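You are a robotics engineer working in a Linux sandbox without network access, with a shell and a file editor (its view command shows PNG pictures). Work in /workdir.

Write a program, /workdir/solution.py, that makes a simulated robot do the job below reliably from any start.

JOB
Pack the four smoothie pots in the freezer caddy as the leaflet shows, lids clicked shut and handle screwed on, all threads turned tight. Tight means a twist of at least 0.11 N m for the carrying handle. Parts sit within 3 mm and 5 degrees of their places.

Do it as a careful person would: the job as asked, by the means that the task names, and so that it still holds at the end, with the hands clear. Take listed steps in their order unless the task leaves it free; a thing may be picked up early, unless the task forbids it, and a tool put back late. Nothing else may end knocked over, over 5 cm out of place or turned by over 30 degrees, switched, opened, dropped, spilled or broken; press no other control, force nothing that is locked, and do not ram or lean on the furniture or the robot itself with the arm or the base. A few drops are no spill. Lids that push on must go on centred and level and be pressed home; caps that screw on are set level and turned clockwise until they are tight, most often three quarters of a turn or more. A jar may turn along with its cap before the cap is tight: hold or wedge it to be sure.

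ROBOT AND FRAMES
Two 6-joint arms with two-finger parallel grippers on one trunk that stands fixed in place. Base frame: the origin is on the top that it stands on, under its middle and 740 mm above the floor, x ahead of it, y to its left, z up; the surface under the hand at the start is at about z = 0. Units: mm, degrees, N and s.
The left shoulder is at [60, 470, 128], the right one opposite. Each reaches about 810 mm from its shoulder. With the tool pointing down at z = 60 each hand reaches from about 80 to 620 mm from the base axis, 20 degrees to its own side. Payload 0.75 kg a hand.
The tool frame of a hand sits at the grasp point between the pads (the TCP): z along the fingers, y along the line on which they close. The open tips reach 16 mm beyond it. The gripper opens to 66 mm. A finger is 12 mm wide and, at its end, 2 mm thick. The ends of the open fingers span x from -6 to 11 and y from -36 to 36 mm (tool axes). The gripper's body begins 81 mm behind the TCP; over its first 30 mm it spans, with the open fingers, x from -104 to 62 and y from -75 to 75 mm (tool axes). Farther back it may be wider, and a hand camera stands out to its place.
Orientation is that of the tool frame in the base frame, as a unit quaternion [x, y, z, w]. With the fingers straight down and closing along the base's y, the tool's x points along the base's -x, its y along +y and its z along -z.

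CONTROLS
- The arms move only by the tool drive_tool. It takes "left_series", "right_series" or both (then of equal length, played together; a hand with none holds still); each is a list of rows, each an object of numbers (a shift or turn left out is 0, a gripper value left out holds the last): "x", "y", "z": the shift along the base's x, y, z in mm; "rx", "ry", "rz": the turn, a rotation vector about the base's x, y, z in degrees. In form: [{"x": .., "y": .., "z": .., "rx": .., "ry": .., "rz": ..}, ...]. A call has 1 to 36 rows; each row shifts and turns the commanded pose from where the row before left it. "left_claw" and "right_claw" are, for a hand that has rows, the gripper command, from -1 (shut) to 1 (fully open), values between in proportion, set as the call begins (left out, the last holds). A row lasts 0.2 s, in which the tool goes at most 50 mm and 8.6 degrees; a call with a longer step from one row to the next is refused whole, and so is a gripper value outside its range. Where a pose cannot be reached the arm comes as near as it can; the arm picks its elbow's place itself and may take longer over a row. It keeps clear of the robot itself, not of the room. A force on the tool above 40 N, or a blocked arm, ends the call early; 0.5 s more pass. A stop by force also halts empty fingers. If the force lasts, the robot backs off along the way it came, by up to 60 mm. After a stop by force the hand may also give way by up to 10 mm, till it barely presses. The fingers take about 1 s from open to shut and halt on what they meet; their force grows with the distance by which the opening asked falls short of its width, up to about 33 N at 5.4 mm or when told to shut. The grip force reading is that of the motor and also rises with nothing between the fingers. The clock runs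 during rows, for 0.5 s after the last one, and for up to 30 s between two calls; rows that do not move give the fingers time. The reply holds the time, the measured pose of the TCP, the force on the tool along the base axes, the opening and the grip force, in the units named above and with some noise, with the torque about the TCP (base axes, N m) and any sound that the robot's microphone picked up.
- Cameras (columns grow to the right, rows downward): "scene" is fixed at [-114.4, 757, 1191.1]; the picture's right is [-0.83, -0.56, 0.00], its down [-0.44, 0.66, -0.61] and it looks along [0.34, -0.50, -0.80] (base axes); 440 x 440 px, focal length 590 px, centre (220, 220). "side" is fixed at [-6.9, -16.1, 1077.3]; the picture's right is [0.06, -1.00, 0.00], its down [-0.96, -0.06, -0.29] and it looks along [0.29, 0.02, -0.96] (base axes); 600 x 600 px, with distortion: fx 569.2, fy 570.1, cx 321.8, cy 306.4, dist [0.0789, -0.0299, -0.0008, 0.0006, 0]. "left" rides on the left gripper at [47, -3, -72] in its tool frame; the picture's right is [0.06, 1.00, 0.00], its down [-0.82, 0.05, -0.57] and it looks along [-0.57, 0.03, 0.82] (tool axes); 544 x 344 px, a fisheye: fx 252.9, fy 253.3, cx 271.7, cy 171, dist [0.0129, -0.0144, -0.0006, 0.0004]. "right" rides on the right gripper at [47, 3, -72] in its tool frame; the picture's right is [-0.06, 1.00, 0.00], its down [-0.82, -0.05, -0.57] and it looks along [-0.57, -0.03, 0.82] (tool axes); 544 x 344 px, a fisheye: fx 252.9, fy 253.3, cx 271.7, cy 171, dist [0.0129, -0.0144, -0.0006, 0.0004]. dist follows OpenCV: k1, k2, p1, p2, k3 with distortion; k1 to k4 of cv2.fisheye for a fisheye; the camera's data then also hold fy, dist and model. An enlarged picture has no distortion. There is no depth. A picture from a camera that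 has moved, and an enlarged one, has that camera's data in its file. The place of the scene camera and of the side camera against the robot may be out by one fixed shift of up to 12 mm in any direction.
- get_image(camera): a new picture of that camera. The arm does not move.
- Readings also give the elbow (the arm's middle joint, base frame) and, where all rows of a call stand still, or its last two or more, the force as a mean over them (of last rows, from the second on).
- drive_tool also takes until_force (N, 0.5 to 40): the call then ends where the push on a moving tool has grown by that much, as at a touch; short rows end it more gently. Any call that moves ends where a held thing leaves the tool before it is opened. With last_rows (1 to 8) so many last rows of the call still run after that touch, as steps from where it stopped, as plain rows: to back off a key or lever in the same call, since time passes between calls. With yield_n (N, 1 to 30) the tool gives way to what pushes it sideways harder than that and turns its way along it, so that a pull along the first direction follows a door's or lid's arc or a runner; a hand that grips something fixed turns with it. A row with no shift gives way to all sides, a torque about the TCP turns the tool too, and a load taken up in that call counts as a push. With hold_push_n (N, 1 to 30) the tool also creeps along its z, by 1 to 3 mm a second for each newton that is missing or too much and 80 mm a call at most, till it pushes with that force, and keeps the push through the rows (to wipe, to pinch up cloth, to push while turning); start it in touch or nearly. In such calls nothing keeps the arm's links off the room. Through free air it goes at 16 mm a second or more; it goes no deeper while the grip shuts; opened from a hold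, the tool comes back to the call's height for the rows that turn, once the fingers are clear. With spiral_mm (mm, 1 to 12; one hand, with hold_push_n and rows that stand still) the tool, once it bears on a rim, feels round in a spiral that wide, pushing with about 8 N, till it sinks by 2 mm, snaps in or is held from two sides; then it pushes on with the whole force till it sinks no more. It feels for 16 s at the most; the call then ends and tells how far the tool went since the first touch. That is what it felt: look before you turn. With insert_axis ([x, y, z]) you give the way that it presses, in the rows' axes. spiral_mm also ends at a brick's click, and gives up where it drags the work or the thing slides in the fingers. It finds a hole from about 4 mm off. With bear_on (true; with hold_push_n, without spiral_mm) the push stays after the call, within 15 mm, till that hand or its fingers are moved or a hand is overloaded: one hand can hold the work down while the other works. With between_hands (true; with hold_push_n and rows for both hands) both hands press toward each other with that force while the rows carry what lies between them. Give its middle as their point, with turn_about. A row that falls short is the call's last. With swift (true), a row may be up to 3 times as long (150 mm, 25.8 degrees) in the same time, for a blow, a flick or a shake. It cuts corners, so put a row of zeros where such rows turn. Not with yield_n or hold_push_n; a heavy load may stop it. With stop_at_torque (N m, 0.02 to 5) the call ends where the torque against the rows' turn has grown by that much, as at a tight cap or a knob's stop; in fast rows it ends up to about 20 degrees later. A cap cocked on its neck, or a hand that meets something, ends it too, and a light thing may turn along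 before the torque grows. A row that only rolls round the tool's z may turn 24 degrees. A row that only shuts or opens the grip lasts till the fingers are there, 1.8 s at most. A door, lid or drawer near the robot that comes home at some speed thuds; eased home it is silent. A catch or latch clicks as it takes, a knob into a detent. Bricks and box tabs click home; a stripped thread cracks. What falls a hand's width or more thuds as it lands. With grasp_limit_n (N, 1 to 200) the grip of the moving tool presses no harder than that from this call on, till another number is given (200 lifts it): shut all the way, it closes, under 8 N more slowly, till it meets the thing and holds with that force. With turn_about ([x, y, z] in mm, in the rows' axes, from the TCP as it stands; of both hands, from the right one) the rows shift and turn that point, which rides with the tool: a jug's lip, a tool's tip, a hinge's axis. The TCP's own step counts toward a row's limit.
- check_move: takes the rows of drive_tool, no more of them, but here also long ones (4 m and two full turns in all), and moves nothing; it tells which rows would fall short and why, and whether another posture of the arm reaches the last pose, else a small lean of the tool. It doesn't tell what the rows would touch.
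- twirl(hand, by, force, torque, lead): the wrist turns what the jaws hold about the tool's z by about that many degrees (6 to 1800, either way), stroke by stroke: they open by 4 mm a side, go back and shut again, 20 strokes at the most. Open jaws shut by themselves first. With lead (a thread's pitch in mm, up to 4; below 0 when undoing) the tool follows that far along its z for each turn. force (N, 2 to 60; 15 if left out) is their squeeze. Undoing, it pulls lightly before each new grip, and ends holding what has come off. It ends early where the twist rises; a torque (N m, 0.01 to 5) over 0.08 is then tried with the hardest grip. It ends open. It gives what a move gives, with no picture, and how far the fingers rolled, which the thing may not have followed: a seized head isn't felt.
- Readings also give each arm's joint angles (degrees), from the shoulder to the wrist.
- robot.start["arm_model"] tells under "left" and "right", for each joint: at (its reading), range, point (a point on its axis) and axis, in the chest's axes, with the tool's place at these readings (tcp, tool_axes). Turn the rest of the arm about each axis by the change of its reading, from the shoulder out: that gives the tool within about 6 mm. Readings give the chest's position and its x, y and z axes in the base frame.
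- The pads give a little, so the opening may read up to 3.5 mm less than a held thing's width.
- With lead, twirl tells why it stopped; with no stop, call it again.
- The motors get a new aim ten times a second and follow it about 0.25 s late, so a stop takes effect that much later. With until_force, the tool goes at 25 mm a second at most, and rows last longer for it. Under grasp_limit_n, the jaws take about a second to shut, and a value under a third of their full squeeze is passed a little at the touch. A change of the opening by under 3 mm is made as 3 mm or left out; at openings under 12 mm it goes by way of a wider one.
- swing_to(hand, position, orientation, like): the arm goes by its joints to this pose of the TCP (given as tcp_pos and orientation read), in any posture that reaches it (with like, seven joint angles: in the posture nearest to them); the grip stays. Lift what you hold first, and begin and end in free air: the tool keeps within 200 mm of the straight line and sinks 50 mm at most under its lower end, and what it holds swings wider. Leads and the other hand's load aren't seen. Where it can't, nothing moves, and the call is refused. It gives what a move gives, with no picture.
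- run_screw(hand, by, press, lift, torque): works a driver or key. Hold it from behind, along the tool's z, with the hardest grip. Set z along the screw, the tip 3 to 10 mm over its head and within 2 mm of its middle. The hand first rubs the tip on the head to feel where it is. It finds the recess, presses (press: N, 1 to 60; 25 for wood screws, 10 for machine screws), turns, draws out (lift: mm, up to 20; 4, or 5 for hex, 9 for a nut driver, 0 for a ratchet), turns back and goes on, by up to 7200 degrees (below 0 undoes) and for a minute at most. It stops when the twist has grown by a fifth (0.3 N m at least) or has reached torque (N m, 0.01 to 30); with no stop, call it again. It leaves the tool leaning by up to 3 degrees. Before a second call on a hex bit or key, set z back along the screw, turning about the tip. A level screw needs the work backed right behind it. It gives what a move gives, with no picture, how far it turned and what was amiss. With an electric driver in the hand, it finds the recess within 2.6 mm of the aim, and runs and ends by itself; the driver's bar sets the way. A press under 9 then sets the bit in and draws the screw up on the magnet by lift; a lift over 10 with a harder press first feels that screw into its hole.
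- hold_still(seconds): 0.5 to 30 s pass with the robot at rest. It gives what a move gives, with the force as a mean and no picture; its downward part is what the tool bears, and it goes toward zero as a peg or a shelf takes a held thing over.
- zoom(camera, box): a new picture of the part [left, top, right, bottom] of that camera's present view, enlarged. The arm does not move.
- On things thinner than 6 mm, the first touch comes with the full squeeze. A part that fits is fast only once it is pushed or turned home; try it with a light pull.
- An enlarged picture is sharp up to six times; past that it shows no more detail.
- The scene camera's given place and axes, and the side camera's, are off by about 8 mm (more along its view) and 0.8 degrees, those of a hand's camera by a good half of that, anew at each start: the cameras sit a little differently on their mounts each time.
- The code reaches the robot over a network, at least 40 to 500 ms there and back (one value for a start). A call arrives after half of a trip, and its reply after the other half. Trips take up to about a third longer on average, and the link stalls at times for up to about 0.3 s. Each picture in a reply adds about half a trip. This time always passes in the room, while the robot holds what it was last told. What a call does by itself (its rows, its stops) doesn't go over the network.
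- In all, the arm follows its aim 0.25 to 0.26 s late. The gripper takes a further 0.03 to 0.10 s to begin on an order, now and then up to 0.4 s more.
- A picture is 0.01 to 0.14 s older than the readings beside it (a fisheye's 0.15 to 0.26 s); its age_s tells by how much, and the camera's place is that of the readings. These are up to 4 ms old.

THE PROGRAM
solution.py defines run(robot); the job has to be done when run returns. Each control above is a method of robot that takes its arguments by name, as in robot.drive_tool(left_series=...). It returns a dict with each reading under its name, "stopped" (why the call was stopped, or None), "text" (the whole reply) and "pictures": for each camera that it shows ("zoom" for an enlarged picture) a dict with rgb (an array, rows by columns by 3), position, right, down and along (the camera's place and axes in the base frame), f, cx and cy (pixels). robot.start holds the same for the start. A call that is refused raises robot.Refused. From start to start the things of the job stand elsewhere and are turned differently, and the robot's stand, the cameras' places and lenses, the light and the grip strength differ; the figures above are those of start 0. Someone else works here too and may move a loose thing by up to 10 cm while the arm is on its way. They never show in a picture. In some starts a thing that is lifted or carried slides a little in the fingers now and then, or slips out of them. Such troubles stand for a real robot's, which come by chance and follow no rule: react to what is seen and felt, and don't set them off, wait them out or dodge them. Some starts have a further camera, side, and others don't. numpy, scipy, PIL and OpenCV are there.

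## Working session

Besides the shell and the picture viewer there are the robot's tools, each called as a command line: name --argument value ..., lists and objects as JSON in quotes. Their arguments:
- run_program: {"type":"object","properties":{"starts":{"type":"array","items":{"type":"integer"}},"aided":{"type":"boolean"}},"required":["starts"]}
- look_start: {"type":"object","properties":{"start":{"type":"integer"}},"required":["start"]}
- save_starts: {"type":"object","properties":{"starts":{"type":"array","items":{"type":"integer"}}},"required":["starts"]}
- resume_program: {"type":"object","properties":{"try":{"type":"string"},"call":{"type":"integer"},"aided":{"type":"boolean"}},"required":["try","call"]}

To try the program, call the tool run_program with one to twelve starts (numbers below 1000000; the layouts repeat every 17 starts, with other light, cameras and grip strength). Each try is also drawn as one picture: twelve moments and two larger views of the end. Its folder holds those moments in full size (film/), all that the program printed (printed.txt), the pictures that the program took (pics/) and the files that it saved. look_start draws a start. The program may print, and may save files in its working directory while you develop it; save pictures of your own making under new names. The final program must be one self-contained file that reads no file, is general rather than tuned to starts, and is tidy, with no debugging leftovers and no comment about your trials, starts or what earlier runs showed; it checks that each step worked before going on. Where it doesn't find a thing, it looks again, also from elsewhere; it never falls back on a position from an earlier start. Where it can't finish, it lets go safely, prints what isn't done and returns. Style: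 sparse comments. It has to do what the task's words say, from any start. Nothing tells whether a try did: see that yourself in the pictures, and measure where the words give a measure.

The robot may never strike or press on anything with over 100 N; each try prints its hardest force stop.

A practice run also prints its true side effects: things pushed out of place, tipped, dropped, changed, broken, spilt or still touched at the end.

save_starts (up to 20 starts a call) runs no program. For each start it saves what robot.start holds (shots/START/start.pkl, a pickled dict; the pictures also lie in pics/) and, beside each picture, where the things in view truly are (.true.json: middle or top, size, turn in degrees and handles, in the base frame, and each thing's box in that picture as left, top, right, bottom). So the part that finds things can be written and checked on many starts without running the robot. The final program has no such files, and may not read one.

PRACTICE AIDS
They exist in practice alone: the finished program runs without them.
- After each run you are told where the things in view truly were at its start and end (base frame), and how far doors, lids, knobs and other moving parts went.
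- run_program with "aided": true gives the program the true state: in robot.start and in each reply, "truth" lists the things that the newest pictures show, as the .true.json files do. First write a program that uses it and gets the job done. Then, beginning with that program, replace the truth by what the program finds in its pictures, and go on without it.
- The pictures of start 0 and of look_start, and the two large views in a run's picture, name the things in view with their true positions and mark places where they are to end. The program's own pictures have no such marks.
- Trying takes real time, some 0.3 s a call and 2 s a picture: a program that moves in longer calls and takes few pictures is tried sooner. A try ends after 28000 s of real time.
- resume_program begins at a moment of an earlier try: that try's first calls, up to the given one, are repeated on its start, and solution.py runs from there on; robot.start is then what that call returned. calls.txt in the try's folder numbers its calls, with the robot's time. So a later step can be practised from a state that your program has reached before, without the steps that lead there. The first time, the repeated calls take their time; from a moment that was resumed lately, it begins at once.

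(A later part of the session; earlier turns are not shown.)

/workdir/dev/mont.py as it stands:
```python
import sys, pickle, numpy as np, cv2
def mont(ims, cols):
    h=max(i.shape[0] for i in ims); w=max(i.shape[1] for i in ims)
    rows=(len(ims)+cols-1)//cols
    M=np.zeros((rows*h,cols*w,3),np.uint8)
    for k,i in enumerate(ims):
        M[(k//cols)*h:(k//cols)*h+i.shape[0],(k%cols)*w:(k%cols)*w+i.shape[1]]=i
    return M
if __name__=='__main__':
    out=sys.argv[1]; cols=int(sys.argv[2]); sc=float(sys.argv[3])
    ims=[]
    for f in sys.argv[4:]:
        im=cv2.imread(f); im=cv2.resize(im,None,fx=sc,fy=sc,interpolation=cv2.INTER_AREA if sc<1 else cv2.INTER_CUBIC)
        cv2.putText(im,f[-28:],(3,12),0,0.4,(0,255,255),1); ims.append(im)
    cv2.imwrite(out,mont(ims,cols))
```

View /workdir/dev/m1.png

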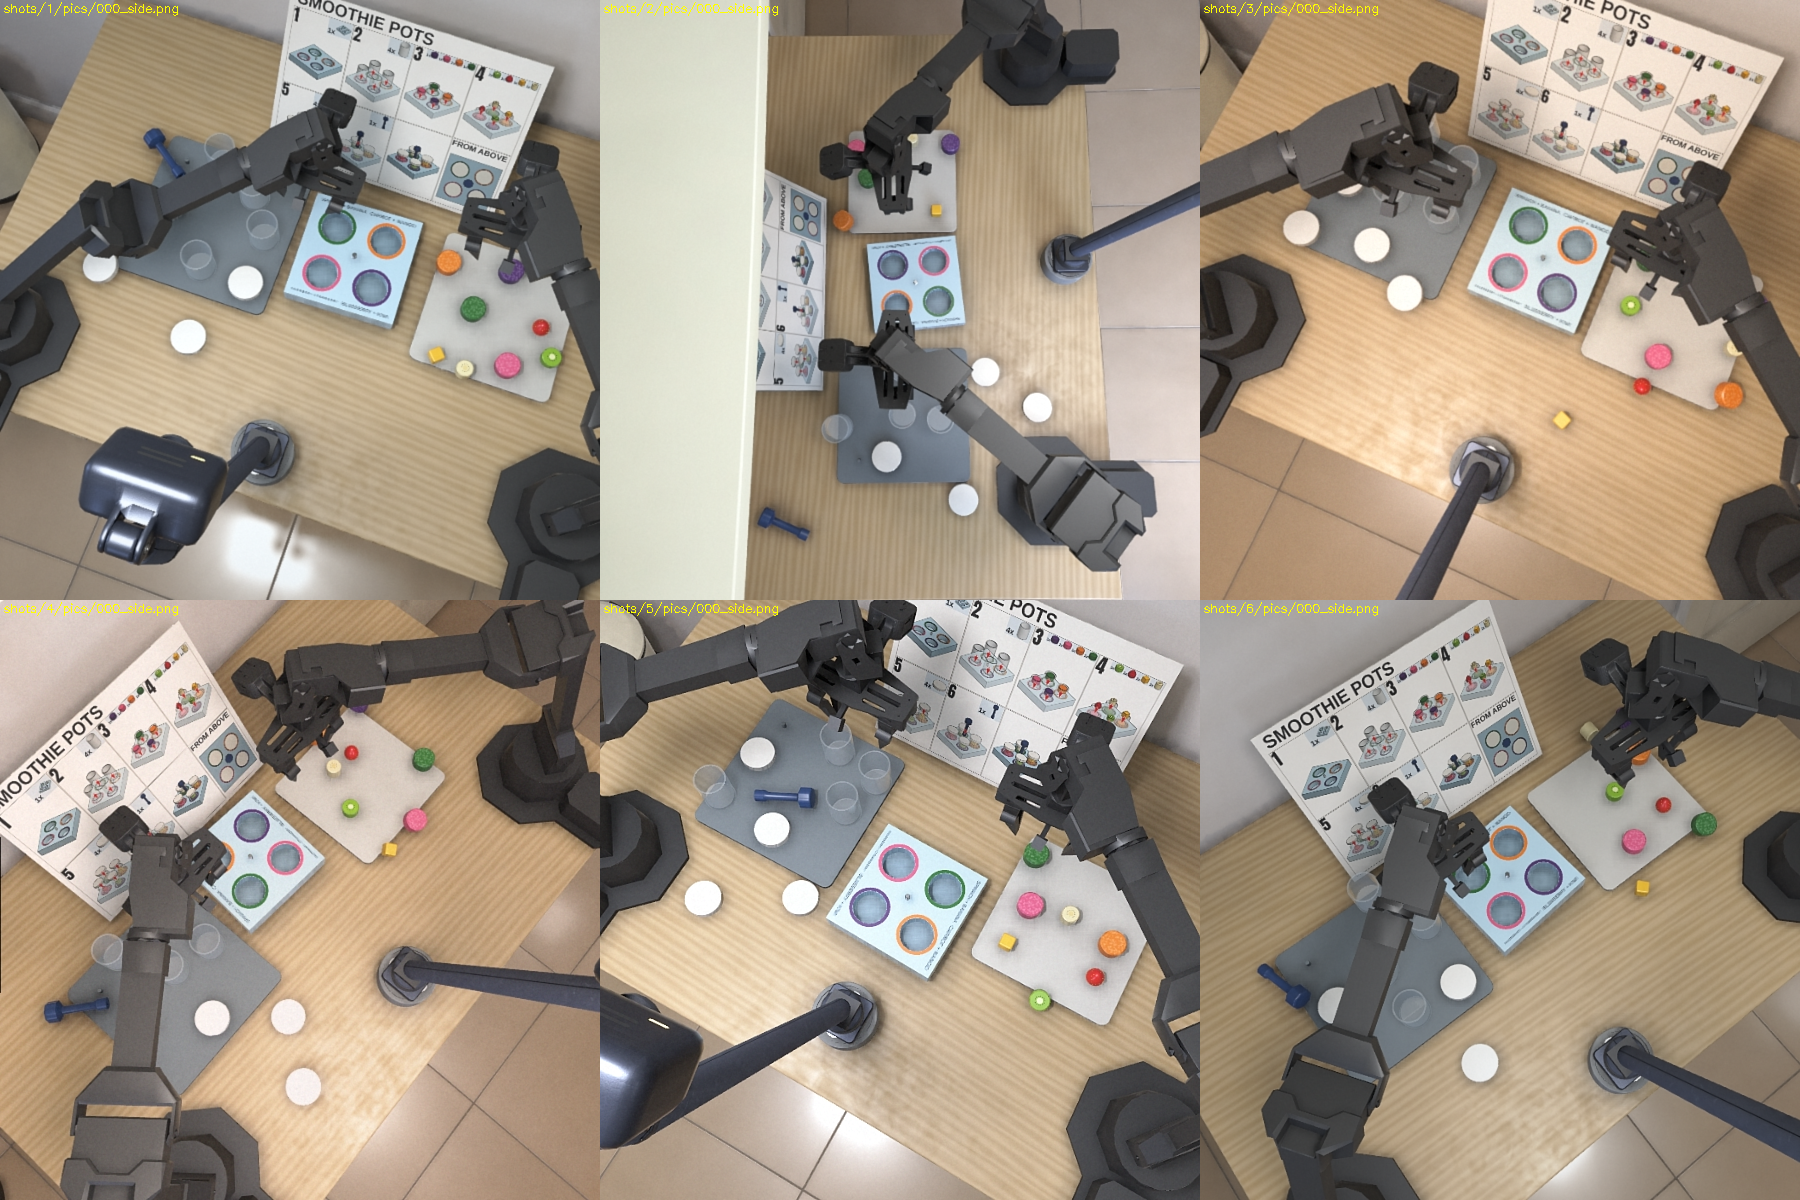

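View /workdir/dev/m2.png

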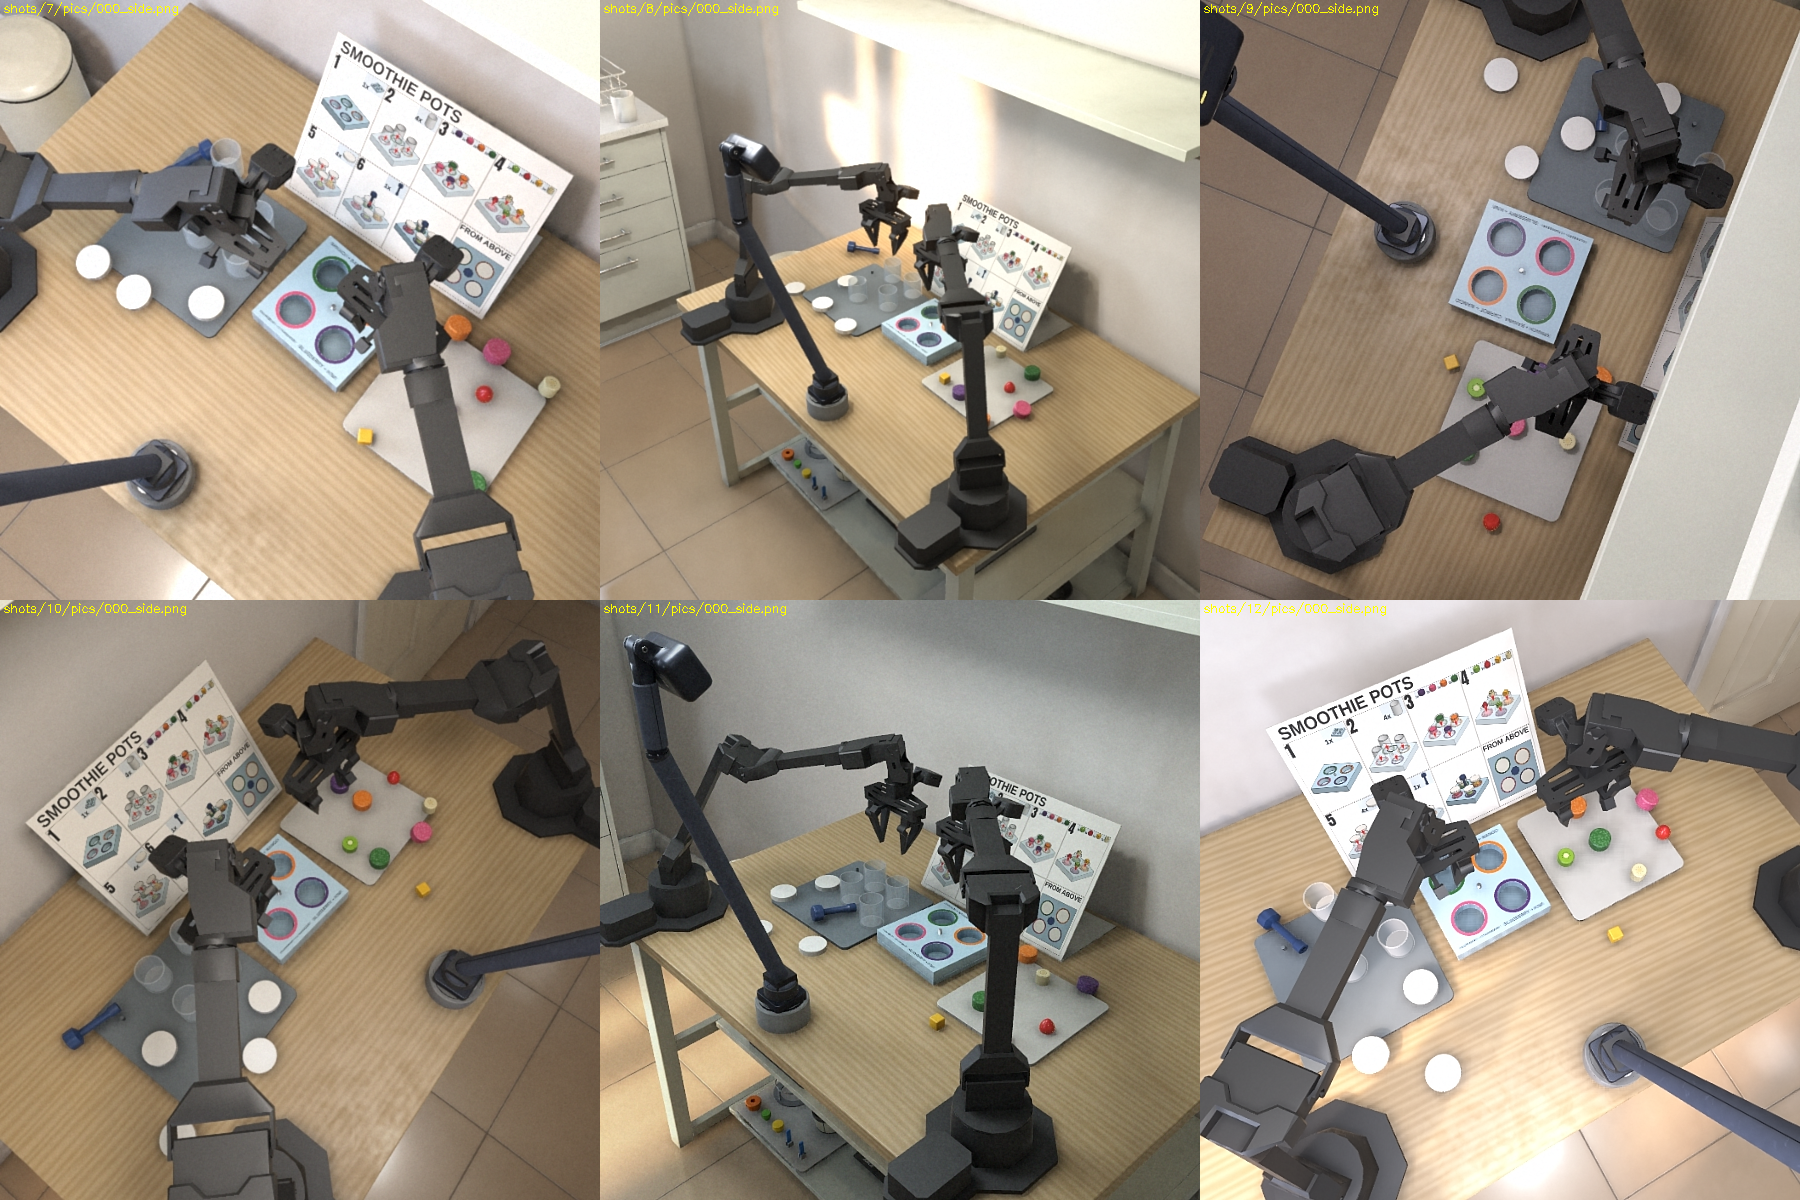

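```bash
cd /workdir; python3 - <<'EOF'
import json,glob
for i in range(17):
    T={}
    for f in glob.glob(f'shots/{i}/pics/*.true.json'):
        for t in json.load(open(f))['things']:
            T[(t['name'],tuple(t['centre']))]=t
    print('START',i)
    s=''
    for k in sorted(T):
        t=T[k]; n=t['name'].replace('frozen ','').replace('freezer ','').split()
        n='lid' if n[-1]=='lid' else ('straw' if n[-1]=='strawberry' else n[0])
        s+=f"{n}{[int(v) for v in t['centre']]}"+(f"y{int(t['yaw'])}" if n in('caddy','mango','carrying') else '')+(f" TILT{t['tilt']}" if t['tilt'] else '')+'; '
    print('  ',s)
print(set((t['name'],tuple(t['size'])) for i in range(17) for f in glob.glob(f'shots/{i}/pics/*.true.json') for t in json.load(open(f))['things']))
EOF
```

```text
START 0
   banana[346, -229, 20]; caddy[251, 6, 24]y-170; pot[350, 197, 39]; pot[350, 270, 39]; pot[440, 180, 39]; pot[467, 333, 39]; blueberry[437, -370, 16] TILT18; carrot[298, -317, 19]; raspberry[467, -186, 19]; spinach[237, -195, 19]; straw[420, -296, 22]; kiwi[369, -340, 17]; mango[133, -161, 11]y3; lid[199, 265, 11] TILT10; lid[209, 365, 13] TILT13; lid[342, 385, 14]; 
START 1
   banana[237, -264, 20]; caddy[358, -32, 24]y-88; pot[263, 214, 39]; pot[350, 130, 39]; pot[417, 172, 39]; pot[460, 249, 39]; blueberry[428, -291, 19]; carrot[408, -186, 19]; raspberry[267, -329, 19]; spinach[342, -249, 19]; straw[350, -365, 22]; kiwi[304, -393, 17]; mango[245, -214, 19]y-138; lid[140, 188, 6]; lid[207, 376, 10] TILT8; lid[350, 310, 14]; 
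START 2
   banana[327, -281, 20]; caddy[322, 50, 24]y5; pot[275, 330, 39]; pot[350, 230, 39]; pot[350, 320, 39]; pot[480, 345, 39]; blueberry[241, -269, 19]; carrot[479, -96, 17] TILT19; raspberry[449, -258, 19]; spinach[426, -192, 19]; straw[374, -284, 22]; kiwi[349, -204, 17]; mango[275, -115, 19]y-90; lid[73, 309, 6]; lid[231, 487, 6]; lid[384, 403, 14]; 
START 3
   banana[337, -297, 20]; caddy[348, 46, 24]y-90; pot[350, 230, 39]; pot[350, 320, 39]; pot[440, 230, 39]; pot[481, 326, 39]; blueberry[417, -303, 19]; carrot[263, -315, 18] TILT24; raspberry[275, -190, 19]; spinach[423, -117, 19]; straw[218, -185, 17] TILT28; kiwi[336, -118, 17]; mango[119, -86, 11]y70; lid[240, 441, 14]; lid[260, 320, 14]; lid[350, 410, 14]; 
START 4
   banana[353, -224, 20]; caddy[348, 15, 24]y-4; pot[300, 180, 39]; pot[316, 252, 39]; pot[390, 180, 39]; pot[411, 297, 39]; blueberry[409, -368, 17] TILT21; carrot[427, -261, 17] TILT23; raspberry[170, -243, 16] TILT18; spinach[234, -350, 19]; straw[350, -274, 22]; kiwi[277, -183, 17]; mango[170, -166, 16]y-144 TILT22; lid[18, 254, 6]; lid[210, 270, 14]; lid[300, 360, 14]; 
START 5
   banana[313, -233, 20]; caddy[209, 8, 24]y178; pot[221, 383, 39]; pot[300, 180, 39]; pot[374, 162, 39]; pot[391, 246, 39]; blueberry[401, -341, 19]; carrot[303, -312, 19]; raspberry[298, -170, 19]; spinach[382, -140, 19]; straw[243, -311, 22]; kiwi[169, -251, 14] TILT20; mango[225, -165, 19]y-90; lid[55, 305, 6]; lid[210, 270, 14]; lid[319, 368, 14]; 
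START 6
   banana[499, -345, 14] TILT90; caddy[354, -44, 24]y-84; pot[264, 215, 39]; pot[350, 220, 39]; pot[374, 116, 39]; pot[473, 164, 39]; blueberry[477, -417, 16] TILT19; carrot[404, -386, 19]; raspberry[274, -264, 19]; spinach[224, -384, 17] TILT23; straw[297, -354, 22]; kiwi[371, -301, 17]; mango[200, -221, 11]y-136; lid[134, 179, 6]; lid[253, 399, 6]; lid[350, 310, 14]; 
START 7
   banana[483, -399, 16] TILT22; caddy[374, -49, 24]y-96; pot[350, 130, 39]; pot[350, 220, 39]; pot[421, 147, 39]; pot[482, 266, 39]; blueberry[344, -289, 19]; carrot[478, -227, 17] TILT21; raspberry[482, -301, 16] TILT17; spinach[276, -387, 19]; straw[410, -324, 22]; kiwi[395, -201, 17]; mango[237, -214, 19]y-150; lid[202, 239, 12] TILT11; lid[202, 330, 12] TILT11; lid[372, 299, 14]; 
START 8
   banana[458, -127, 20]; caddy[378, 63, 24]y-90; pot[327, 327, 39]; pot[366, 235, 39]; pot[461, 242, 39]; pot[467, 343, 39]; blueberry[270, -180, 19]; carrot[242, -285, 19]; raspberry[343, -318, 17] TILT21; spinach[459, -239, 19]; straw[377, -242, 22]; kiwi[403, -99, 17]; mango[275, -115, 19]y-90; lid[217, 489, 6]; lid[229, 361, 14]; lid[350, 410, 14]; 
START 9
   banana[385, -224, 20]; caddy[208, 11, 24]y-179; pot[300, 180, 39]; pot[300, 270, 39]; pot[390, 180, 39]; pot[434, 281, 39]; blueberry[300, -139, 19]; carrot[398, -110, 16] TILT18; raspberry[290, -231, 19]; spinach[230, -299, 19]; straw[317, -399, 10] TILT130; kiwi[211, -199, 17]; mango[155, -175, 11]y-49; lid[47, 318, 6]; lid[210, 270, 14]; lid[325, 379, 14]; 
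START 10
   banana[237, -291, 20]; caddy[359, 59, 24]y-96; pot[350, 230, 39]; pot[350, 320, 39]; pot[440, 230, 39]; pot[440, 320, 39]; blueberry[421, -226, 19]; carrot[358, -219, 19]; raspberry[217, -229, 16] TILT16; spinach[251, -127, 19]; straw[338, -308, 22]; kiwi[318, -119, 17]; mango[144, -123, 11]y-21; lid[202, 316, 12] TILT11; lid[228, 498, 6]; lid[350, 410, 14]; 
START 11
   banana[431, -272, 20]; caddy[372, -41, 24]y-95; pot[323, 121, 39]; pot[350, 220, 39]; pot[413, 136, 39]; pot[424, 225, 39]; blueberry[481, -344, 16] TILT18; carrot[469, -200, 19]; raspberry[241, -326, 19]; spinach[290, -241, 19]; straw[324, -370, 22]; kiwi[351, -238, 17]; mango[191, -218, 11]y-92; lid[128, 268, 6]; lid[249, 344, 14]; lid[350, 310, 14]; 
START 12
   banana[257, -216, 20]; caddy[368, 58, 24]y-89; pot[350, 230, 39]; pot[350, 320, 39]; pot[449, 204, 39]; pot[473, 313, 39]; blueberry[479, -265, 16] TILT19; carrot[433, -186, 19]; raspberry[380, -317, 17] TILT22; spinach[350, -190, 19]; straw[306, -305, 22]; kiwi[350, -115, 17]; mango[178, -117, 11]y175; lid[113, 259, 6]; lid[197, 351, 11] TILT10; lid[332, 404, 14]; 
START 13
   banana[201, -348, 14] TILT90; caddy[351, -44, 24]y-85; pot[383, 203, 39]; pot[440, 130, 39]; pot[457, 348, 39]; pot[482, 224, 39]; blueberry[357, -275, 19]; carrot[438, -190, 19]; raspberry[256, -267, 19]; spinach[272, -415, 18] TILT24; straw[293, -349, 22]; kiwi[453, -293, 17]; mango[200, -215, 11]y-40; lid[87, 186, 6]; lid[204, 390, 6]; lid[360, 122, 14]; 
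START 14
   banana[433, -182, 20]; caddy[355, 6, 24]y-91; pot[344, 166, 39]; pot[353, 255, 39]; pot[440, 180, 39]; pot[457, 264, 39]; blueberry[386, -336, 19]; carrot[329, -219, 19]; raspberry[233, -237, 19]; spinach[286, -353, 19]; straw[482, -352, 17] TILT29; kiwi[317, -274, 17]; mango[275, -165, 19]y-90; lid[229, 417, 11] TILT10; lid[232, 294, 14]; lid[361, 408, 14] TILT15; 
START 15
   banana[201, -345, 20]; caddy[296, 1, 24]y-88; pot[300, 180, 39]; pot[329, 280, 39]; pot[378, 167, 39]; pot[449, 276, 36] TILT15; blueberry[364, -366, 17] TILT23; carrot[403, -153, 19]; raspberry[172, -222, 17] TILT20; spinach[300, -240, 19]; straw[399, -262, 22]; kiwi[282, -177, 17]; mango[165, -169, 15]y-149 TILT26; lid[1, 325, 6]; lid[103, 253, 6]; lid[221, 408, 14] TILT15; 
START 16
   banana[300, -322, 16] TILT23; caddy[344, 53, 24]y-86; pot[350, 230, 39]; pot[350, 320, 39]; pot[440, 230, 39]; pot[498, 315, 37] TILT16; blueberry[390, -319, 17] TILT19; carrot[365, -111, 19]; raspberry[376, -179, 19]; spinach[253, -253, 19]; straw[325, -261, 22]; kiwi[433, -186, 17]; mango[275, -115, 19]y-90; lid[236, 446, 13] TILT14; lid[241, 319, 14]; lid[361, 435, 14]; 
{('frozen carrot block', (41.0, 41.0, 22.0)), ('hulled strawberry', (29.0, 28.0, 27.0)), ('kiwi chunk', (32.0, 32.0, 18.0)), ('pot lid', (59.0, 59.0, 12.0)), ('freezer caddy', (190.0, 190.0, 48.0)), ('freezer pot', (53.0, 53.0, 62.0)), ('frozen blueberry block', (41.0, 41.0, 22.0)), ('banana chunk', (28.0, 28.0, 24.0)), ('mango cube', (22.0, 22.0, 22.0)), ('frozen raspberry block', (41.0, 41.0, 22.0)), ('frozen spinach block', (41.0, 41.0, 22.0))}
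```

```bash
cd /workdir; cat > dev/lib0.py <<'EOF'
import numpy as np, time, pickle, os
from scipy.spatial.transform import Rotation as Rot
DOWN=np.array([[-1.,0,0],[0,1,0],[0,0,-1]])
def rz(a): return Rot.from_euler('z',a,degrees=True).as_matrix()
def ry(a): return Rot.from_euler('y',a,degrees=True).as_matrix()
def rx(a): return Rot.from_euler('x',a,degrees=True).as_matrix()
class Arm:
    def __init__(s,robot,side):
        s.r=robot; s.side=side; s.last=robot.start
        s.cp=s.p.copy(); s.cR=s.R.copy()
    @property
    def p(s): return np.array(s.last[s.side+'_tcp_pos'])
    @property
    def R(s): return Rot.from_quat(s.last[s.side+'_orientation']).as_matrix()
    @property
    def q(s): return np.array(s.last[s.side+'_joint angles'])
    def rows(s,dp,dr,step=40,rstep=8,hold=0):
        n=int(max(1,np.ceil(np.linalg.norm(dp)/step),np.ceil(np.linalg.norm(dr)/rstep)))
        row=dict(zip(['x','y','z','rx','ry','rz'],map(float,np.r_[dp,dr]/n)))
        return [row]*n+[dict(x=0.)]*hold
    def rel(s,dp,dr=(0,0,0),claw=None,step=40,rstep=8,hold=0,**kw):
        a={s.side+'_series':s.rows(np.array(dp,float),np.array(dr,float),step,rstep,hold)}
        if claw is not None: a[s.side+'_claw']=claw
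        s.last=s.r.drive_tool(**a,**kw)
        s.cp=s.cp+dp; s.cR=Rot.from_rotvec(dr,degrees=True).as_matrix()@s.cR
        return s.last
    def go(s,p,R=None,**kw):
        R=s.cR if R is None else R
        return s.rel(np.array(p)-s.cp,Rot.from_matrix(R@s.cR.T).as_rotvec(degrees=True),**kw)
    def err(s):
        return np.round(s.p-s.cp,1),np.round(Rot.from_matrix(s.R@s.cR.T).as_rotvec(degrees=True),2)
EOF
cat > solution.py <<'EOF'
import sys,os,time
sys.path.insert(0,'/workdir/dev')
from lib0 import *
def run(robot):
    print(os.getcwd(), os.listdir('.'))
    L=Arm(robot,'left')
    t=time.time()
    r=L.go([250,80,200],DOWN)
    print(time.time()-t); print(r['text']); print(r.keys(), r['pictures'].keys(), L.err())
    t=time.time()
    r=L.rel([0,0,0])
    print(time.time()-t, L.err())
    t=time.time()
    r=robot.get_image(camera='left'); print(time.time()-t, r.keys(), r['text'])
    r=robot.zoom(camera='left',box=[100,0,444,344]); print(r['text'],{k:(v.shape if k=='rgb' else v) for k,v in r['pictures']['zoom'].items()})
    r=robot.zoom(camera='left',box=[0,0,544,344]); print(r['text'],{k:(v.shape if k=='rgb' else v) for k,v in r['pictures']['zoom'].items()})
    r=robot.zoom(camera='left',box=[200,40,340,180]); print(r['text'],{k:(v.shape if k=='rgb' else v) for k,v in r['pictures']['zoom'].items()})
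    for p in ([170,20,140],[170,25,140],[170,26,140],[170,27,140],[170,28,140],[170,20,140],[300,230,150],[480,430,120]):
        r=L.go(p,DOWN); print(r['clock'],L.err(),r['left_contact_force'])
    r=robot.zoom(camera='left',box=[150,0,400,200])
    r=robot.zoom(camera='side',box=[70,160,130,220])
    r=robot.zoom(camera='scene',box=[5,295,65,355])
EOF
```

```text
(no output)
```

run_program --starts '[0]' --aided true

```text
start 0: the program ran to its end; ended at 13 s after 17 calls; force stops 0; side effects: none; picture: runs/003_start0/film.png
truly, at the start (base frame, mm): freezer caddy middle [251.0, 6.0, 24.0], turned -170.0 degrees; freezer pot middle [467.0, 333.0, 39.0], turned 172.0 degrees; frozen spinach block middle [237.0, -195.0, 19.0], turned -163.0 degrees; banana chunk middle [346.0, -229.0, 20.0], turned -16.0 degrees; freezer pot middle [440.0, 180.0, 39.0], turned -90.0 degrees; frozen carrot block middle [298.0, -317.0, 19.0], turned 88.0 degrees; mango cube middle [133.0, -161.0, 11.0], turned 3.0 degrees; freezer pot middle [350.0, 270.0, 39.0], turned -90.0 degrees; frozen raspberry block middle [467.0, -186.0, 19.0], turned -164.0 degrees; hulled strawberry middle [420.0, -296.0, 22.0], turned 130.0 degrees; freezer pot middle [350.0, 197.0, 39.0], turned 68.0 degrees; frozen blueberry block middle [437.0, -370.0, 16.0], turned -41.0 degrees; kiwi chunk middle [369.0, -340.0, 17.0], turned -179.0 degrees; pot lid middle [342.0, 385.0, 14.0], turned 6.0 degrees; pot lid middle [209.0, 365.0, 13.0], turned 175.0 degrees; pot lid middle [199.0, 265.0, 11.0], turned 100.0 degrees
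truly, at the end (base frame, mm): freezer caddy middle [251.0, 6.0, 24.0], turned -170.0 degrees; freezer pot middle [467.0, 333.0, 39.0], turned 172.0 degrees; frozen spinach block middle [237.0, -195.0, 19.0], turned -163.0 degrees; banana chunk middle [346.0, -229.0, 20.0], turned -16.0 degrees; freezer pot middle [440.0, 180.0, 39.0], turned -90.0 degrees; frozen carrot block middle [298.0, -317.0, 19.0], turned 88.0 degrees; mango cube middle [133.0, -161.0, 11.0], turned 3.0 degrees; freezer pot middle [350.0, 270.0, 39.0], turned -90.0 degrees; frozen raspberry block middle [467.0, -186.0, 19.0], turned -164.0 degrees; hulled strawberry middle [420.0, -296.0, 22.0], turned 130.0 degrees; freezer pot middle [350.0, 197.0, 39.0], turned 68.0 degrees; frozen blueberry block middle [437.0, -370.0, 16.0], turned -41.0 degrees; kiwi chunk middle [369.0, -340.0, 17.0], turned -179.0 degrees; pot lid middle [342.0, 385.0, 14.0], turned 6.0 degrees; pot lid middle [209.0, 365.0, 13.0], turned 175.0 degrees; pot lid middle [199.0, 265.0, 11.0], turned 100.0 degrees
dth: 66.0
right_gripper_force: 0.1
right_joint angles: [40.7, 7.8, 0.0, 80.8, -0.1, 92.1, 40.6]
right_elbow: [135.1, -405.0, 417.0]
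left joints allow a turn about the tool's z of: [240.0, -110.0]
chest position: [-0.1, -0.1, 127.9]
chest axes: [[1.0, 0.0, 0.0], [0.0, 1.0, 0.0], [0.0, 0.0, 1.0]]
dict_keys(['stopped', 'text', 'clock', 'left_tcp_pos', 'left_orientation', 'left_contact_force', 'left_moment', 'left_width', 'left_gripper_force', 'left_joint angles', 'left_elbow', 'right_tcp_pos', 'right_orientation', 'right_contact_force', 'right_moment', 'right_width', 'right_gripper_force', 'right_joint angles', 'right_elbow', "left joints allow a turn about the tool's z of", 'chest position', 'chest axes', 'truth', 'pictures']) dict_keys([]) (array([ 2.1, -1.7, -9. ]), array([ 1.26,  0.57, -0.23]))
0.6688635349273682 (array([ 1.4, -1.4, -9.4]), array([ 1.26,  0.57, -0.23]))
0.9720888137817383 dict_keys(['stopped', 'text', 'taken', 'truth', 'pictures']) taken
1.06 times; it has an f, cx and cy of its own {'position': array([204.4,  74. , 262.1]), 'right': array([-0.0552,  0.9983,  0.0228]), 'down': array([0.8228, 0.0326, 0.5672]), 'along': array([ 0.5655,  0.0501, -0.8232]), 'f': 267.3, 'cx': 271.1, 'cy': 269.4, 'age_s': 0.211, 'rgb': (544, 544, 3)}
0.50 times; it has an f, cx and cy of its own {'position': array([204.4,  74. , 262.1]), 'right': array([-0.0552,  0.9983,  0.0227]), 'down': array([0.8228, 0.0326, 0.5673]), 'along': array([ 0.5656,  0.05  , -0.8232]), 'f': 126.8, 'cx': 271.8, 'cy': 271.8, 'age_s': 0.234, 'rgb': (544, 544, 3)}
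3.44 times; it has an f, cx and cy of its own {'position': array([204.4,  74. , 262.1]), 'right': array([-0.0552,  0.9983,  0.0227]), 'down': array([0.8228, 0.0326, 0.5673]), 'along': array([ 0.5656,  0.05  , -0.8232]), 'f': 869.9, 'cx': 278.8, 'cy': 510.4, 'age_s': 0.224, 'rgb': (544, 544, 3)}
4.0 (array([-1.4,  3.1,  6.5]), array([-0.46, -0.69,  0.23])) [-1.1, 8.4, 1.4]
4.9 (array([-2.3,  0.2,  0.7]), array([ 0.11, -0.57,  0.23])) [1.4, -8.7, 3.9]
5.7 (array([-2.3,  0.2, -0.9]), array([ 0.34, -0.57,  0.23])) [2.0, -10.4, 3.6]
6.5 (array([-2.5,  0.4, -3.1]), array([ 0.46, -0.46,  0.23])) [2.4, -12.8, 3.2]
7.3 (array([-2.3,  0.6, -4.9]), array([ 0.69, -0.46,  0.23])) [2.9, -14.7, 3.8]
8.2 (array([-1.1,  3.3,  3.9]), array([-0.46, -0.69,  0.23])) [-3.7, 16.9, -4.3]
10.2 (array([-0.5, -2. , -2.9]), array([ 0.46,  0.34, -0.11])) [10.4, -9.8, 0.8]
12.2 (array([-5.1, -1.1,  5.7]), array([-0.8 , -0.23, -0.11])) [-14.8, 1.2, -3.6]
```

```bash
cd /workdir; head -20 runs/003_start0/printed.txt; cat runs/003_start0/calls.txt | cut -c1-200; ls runs/003_start0/pics; python3 dev/mont.py dev/m1.png 3 1 runs/003_start0/pics/*zoom.png
```

```text
/workdir/runs/003_start0 ['.link', 'solution.py', 'printed.txt', 'pics']
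0.9276645183563232
clock: 1.2
left_tcp_pos: [252.1, 78.3, 191.0]
left_orientation: [0.002, 1.0, 0.011, -0.005]
left_contact_force: [9.9, -18.5, 3.8]
left_moment: [0.29, 0.19, 0.01]
left_width: 66.0
left_gripper_force: 0.0
left_joint angles: [63.9, 16.4, 0.0, 75.3, 0.0, 89.9, 63.6]
left_elbow: [121.9, 343.0, 399.1]
right_tcp_pos: [361.0, -211.0, 224.9]
right_orientation: [-0.001, 1.0, -0.004, -0.004]
right_contact_force: [-2.0, -3.0, -0.8]
right_moment: [0.2, -0.14, -0.01]
right_width: 66.0
right_gripper_force: 0.1
right_joint angles: [40.7, 7.8, 0.0, 80.8, -0.1, 92.1, 40.6]
right_elbow: [135.1, -405.0, 417.0]
left joints allow a turn about the tool's z of: [240.0, -110.0]
1 1.2 s drive_tool
2 2.0 s drive_tool
3 2.2 s get_image
4 2.4 s zoom
5 2.5 s zoom
6 2.7 s zoom
7 4.0 s drive_tool
8 4.9 s drive_tool
9 5.7 s drive_tool
10 6.5 s drive_tool
11 7.3 s drive_tool
12 8.2 s drive_tool
13 10.2 s drive_tool
14 12.2 s drive_tool
15 12.4 s zoom
16 12.6 s zoom
17 12.7 s zoom
000_left.json
000_left.png
000_right.json
000_right.png
000_scene.json
000_scene.png
000_side.json
000_side.png
003_left.json
003_left.png
004_zoom.json
004_zoom.png
005_zoom.json
005_zoom.png
006_zoom.json
006_zoom.png
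017_zoom.json
017_zoom.png
018_zoom.json
018_zoom.png
019_zoom.json
019_zoom.png
```

View /workdir/dev/m1.png

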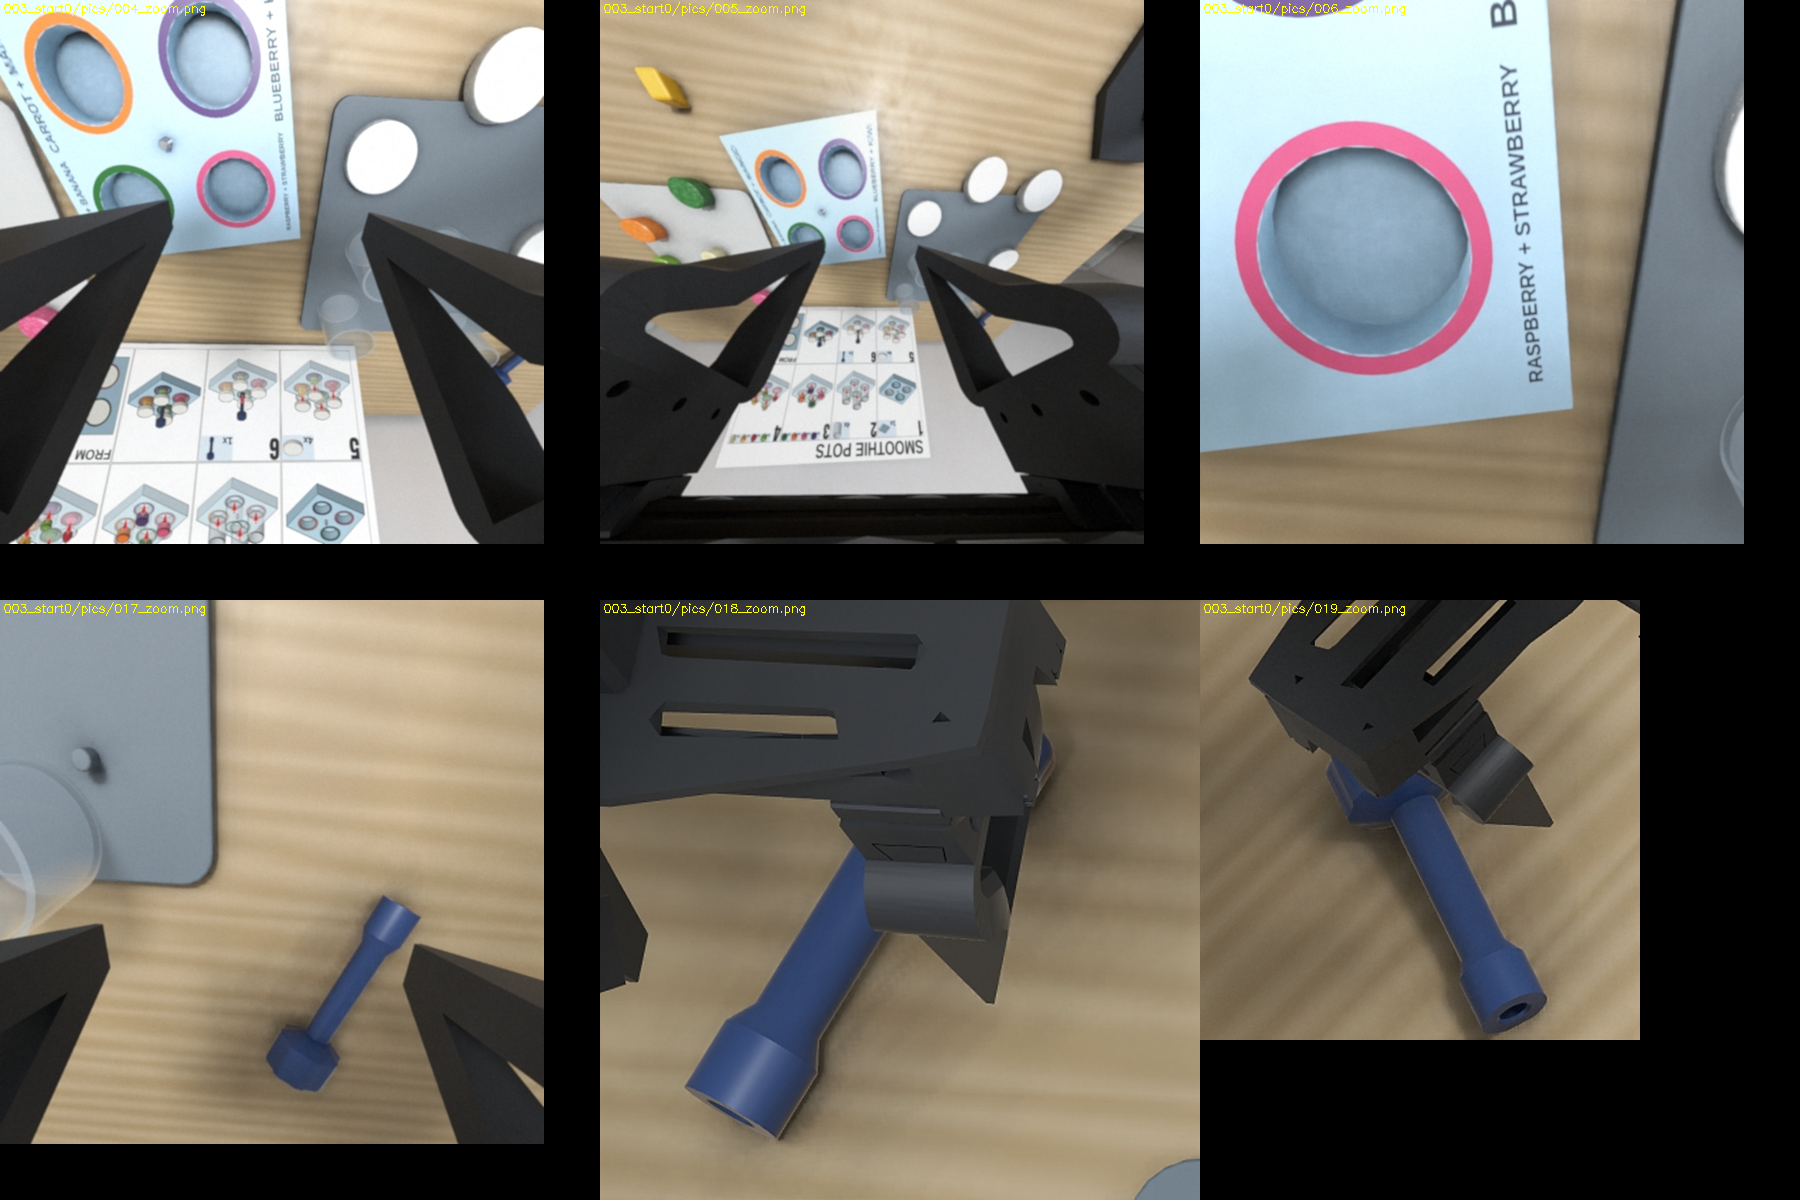

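```bash
cd /workdir; cat >> dev/lib0.py <<'EOF'
def fish_project(pic,P):
    Rc=np.c_[pic['right'],pic['down'],pic['along']]
    X=(np.asarray(P,float)-pic['position'])@Rc
    r=np.hypot(X[:,0],X[:,1])+1e-9; th=np.arctan2(r,X[:,2]); k=pic['dist']
    td=th*(1+k[0]*th**2+k[1]*th**4+k[2]*th**6+k[3]*th**8)
    return np.c_[pic['cx']+pic['f']*td*X[:,0]/r,pic['cy']+pic['fy']*td*X[:,1]/r]
def strip(r): return {k:v for k,v in r.items() if k not in('text',)}
def cam_now(robot,A):
    s=robot.start; p0=s['pictures'][A.side]
    R0=Rot.from_quat(s[A.side+'_orientation']).as_matrix(); t0=np.array(s[A.side+'_tcp_pos'])
    D=A.R@R0.T
    pic=dict(p0); pic['position']=A.p+D@(p0['position']-t0)
    for k in('right','down','along'): pic[k]=D@p0[k]
    return pic
def zoom_at(robot,A,P,margin=15):
    uv=fish_project(cam_now(robot,A),P)
    lo=np.maximum(uv.min(0)-margin,0); hi=np.minimum(uv.max(0)+margin,[544,344])
    if (hi-lo).min()<30: return None
    return robot.zoom(camera=A.side,box=[int(lo[0]),int(lo[1]),int(hi[0]),int(hi[1])])['pictures']['zoom']
EOF
cat > solution.py <<'EOF'
import sys,os,time
sys.path.insert(0,'/workdir/dev')
from lib0 import *
def run(robot):
    cad=[t for t in robot.start['truth'] if 'caddy' in t['name']][0]
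    c=np.array(cad['centre']); c[2]=32
    corners=c+np.array([[a,b,0] for a in(-90,90) for b in(-90,90)])@rz(cad['yaw']).T
    log=[]
    rng=np.random.default_rng(1)
    arms={s:Arm(robot,s) for s in('left','right')}
    for s,sg in(('left',1),('right',-1)):
        arms[s].go([300,sg*330,260],DOWN)
    for s,sg in(('left',1),('right',-1)):
        A=arms[s]
        for i in range(26):
            far=i>=16
            if far:
                p=np.array([rng.uniform(150,400),sg*rng.uniform(150,380),rng.uniform(130,220)])
                yaw=np.degrees(np.arctan2(c[1]-p[1],c[0]-p[0]))+rng.uniform(-25,25)
                if np.hypot(p[0]-60,p[1]-sg*470)<230: continue
            else:
                yaw=-sg*rng.uniform(-10,130)
                p=c+np.array([rng.uniform(-30,30),rng.uniform(-30,30),rng.uniform(90,190)])+rz(yaw)@[10,0,0]
            R=rz(yaw)@ry(rng.uniform(-12,12) if i%2 else 0)@rx(rng.uniform(-10,10) if i%2 else 0)@DOWN
            r=A.go(p,R,hold=2)
            z=zoom_at(robot,A,corners)
            log.append(dict(side=s,cp=A.cp.copy(),cR=A.cR.copy(),r=strip(r),pic=z))
            if r['stopped']: print('STOP',r['stopped'])
        A.go([300,sg*330,260],DOWN)
    pickle.dump(dict(start=robot.start,log=log),open('calib.pkl','wb'))
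EOF
```

```text
(no output)
```

run_program --starts '[0,5]' --aided true

```text
start 0: the program ran to its end; ended at 134 s after 100 calls; force stops 0; side effects: none; picture: runs/004_start0/film.png
truly, at the start (base frame, mm): freezer caddy middle [251.0, 6.0, 24.0], turned -170.0 degrees; freezer pot middle [467.0, 333.0, 39.0], turned 172.0 degrees; frozen spinach block middle [237.0, -195.0, 19.0], turned -163.0 degrees; banana chunk middle [346.0, -229.0, 20.0], turned -16.0 degrees; freezer pot middle [440.0, 180.0, 39.0], turned -90.0 degrees; frozen carrot block middle [298.0, -317.0, 19.0], turned 88.0 degrees; mango cube middle [133.0, -161.0, 11.0], turned 3.0 degrees; freezer pot middle [350.0, 270.0, 39.0], turned -90.0 degrees; frozen raspberry block middle [467.0, -186.0, 19.0], turned -164.0 degrees; hulled strawberry middle [420.0, -296.0, 22.0], turned 130.0 degrees; freezer pot middle [350.0, 197.0, 39.0], turned 68.0 degrees; frozen blueberry block middle [437.0, -370.0, 16.0], turned -41.0 degrees; kiwi chunk middle [369.0, -340.0, 17.0], turned -179.0 degrees; pot lid middle [342.0, 385.0, 14.0], turned 6.0 degrees; pot lid middle [209.0, 365.0, 13.0], turned 175.0 degrees; pot lid middle [199.0, 265.0, 11.0], turned 100.0 degrees
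truly, at the end (base frame, mm): freezer caddy middle [251.0, 6.0, 24.0], turned -170.0 degrees; freezer pot middle [467.0, 333.0, 39.0], turned 172.0 degrees; frozen spinach block middle [237.0, -195.0, 19.0], turned -163.0 degrees; banana chunk middle [346.0, -229.0, 20.0], turned -16.0 degrees; freezer pot middle [440.0, 180.0, 39.0], turned -90.0 degrees; frozen carrot block middle [298.0, -317.0, 19.0], turned 88.0 degrees; mango cube middle [133.0, -161.0, 11.0], turned 3.0 degrees; freezer pot middle [350.0, 270.0, 39.0], turned -90.0 degrees; frozen raspberry block middle [467.0, -186.0, 19.0], turned -164.0 degrees; hulled strawberry middle [420.0, -296.0, 22.0], turned 130.0 degrees; freezer pot middle [350.0, 197.0, 39.0], turned 68.0 degrees; frozen blueberry block middle [437.0, -370.0, 16.0], turned -41.0 degrees; kiwi chunk middle [369.0, -340.0, 17.0], turned -179.0 degrees; pot lid middle [342.0, 385.0, 14.0], turned 6.0 degrees; pot lid middle [209.0, 365.0, 13.0], turned 175.0 degrees; pot lid middle [199.0, 265.0, 11.0], turned 100.0 degrees

start 5: the program ran to its end; ended at 136 s after 100 calls; force stops 0; side effects: none; picture: runs/004_start5/film.png
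truly, at the start (base frame, mm): freezer caddy middle [209.0, 8.0, 24.0], turned 178.0 degrees; freezer pot middle [391.0, 246.0, 39.0], turned 145.0 degrees; frozen spinach block middle [382.0, -140.0, 19.0], turned 99.0 degrees; banana chunk middle [313.0, -233.0, 20.0], turned -77.0 degrees; freezer pot middle [374.0, 162.0, 39.0], turned 1.0 degrees; frozen carrot block middle [303.0, -312.0, 19.0], turned -63.0 degrees; mango cube middle [225.0, -165.0, 19.0], turned -90.0 degrees; freezer pot middle [221.0, 383.0, 39.0], turned -179.0 degrees; frozen raspberry block middle [298.0, -170.0, 19.0], turned -32.0 degrees; hulled strawberry middle [243.0, -311.0, 22.0], turned -17.0 degrees; freezer pot middle [300.0, 180.0, 39.0], turned -90.0 degrees; frozen blueberry block middle [401.0, -341.0, 19.0], turned 5.0 degrees; kiwi chunk middle [169.0, -251.0, 14.0], turned 92.0 degrees; pot lid middle [319.0, 368.0, 14.0], turned -118.0 degrees; pot lid middle [55.0, 305.0, 6.0], turned -12.0 degrees; pot lid middle [210.0, 270.0, 14.0], turned -90.0 degrees
truly, at the end (base frame, mm): freezer caddy middle [209.0, 8.0, 24.0], turned 178.0 degrees; freezer pot middle [391.0, 246.0, 39.0], turned 145.0 degrees; frozen spinach block middle [382.0, -140.0, 19.0], turned 99.0 degrees; banana chunk middle [313.0, -233.0, 20.0], turned -77.0 degrees; freezer pot middle [374.0, 162.0, 39.0], turned 1.0 degrees; frozen carrot block middle [303.0, -312.0, 19.0], turned -63.0 degrees; mango cube middle [225.0, -165.0, 19.0], turned -90.0 degrees; freezer pot middle [221.0, 383.0, 39.0], turned -179.0 degrees; frozen raspberry block middle [298.0, -170.0, 19.0], turned -32.0 degrees; hulled strawberry middle [243.0, -311.0, 22.0], turned -17.0 degrees; freezer pot middle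 [300.0, 180.0, 39.0], turned -90.0 degrees; frozen blueberry block middle [401.0, -341.0, 19.0], turned 5.0 degrees; kiwi chunk middle [169.0, -251.0, 14.0], turned 92.0 degrees; pot lid middle [319.0, 368.0, 14.0], turned -118.0 degrees; pot lid middle [55.0, 305.0, 6.0], turned -12.0 degrees; pot lid middle [210.0, 270.0, 14.0], turned -90.0 degrees
```

```bash
cd /workdir; cat runs/004_start0/printed.txt; ls runs/004_start0/pics/*zoom.png | wc -l; python3 dev/mont.py dev/m1.png 6 0.5 $(ls runs/004_start5/pics/*zoom.png | head -24)
```

```text
48
```

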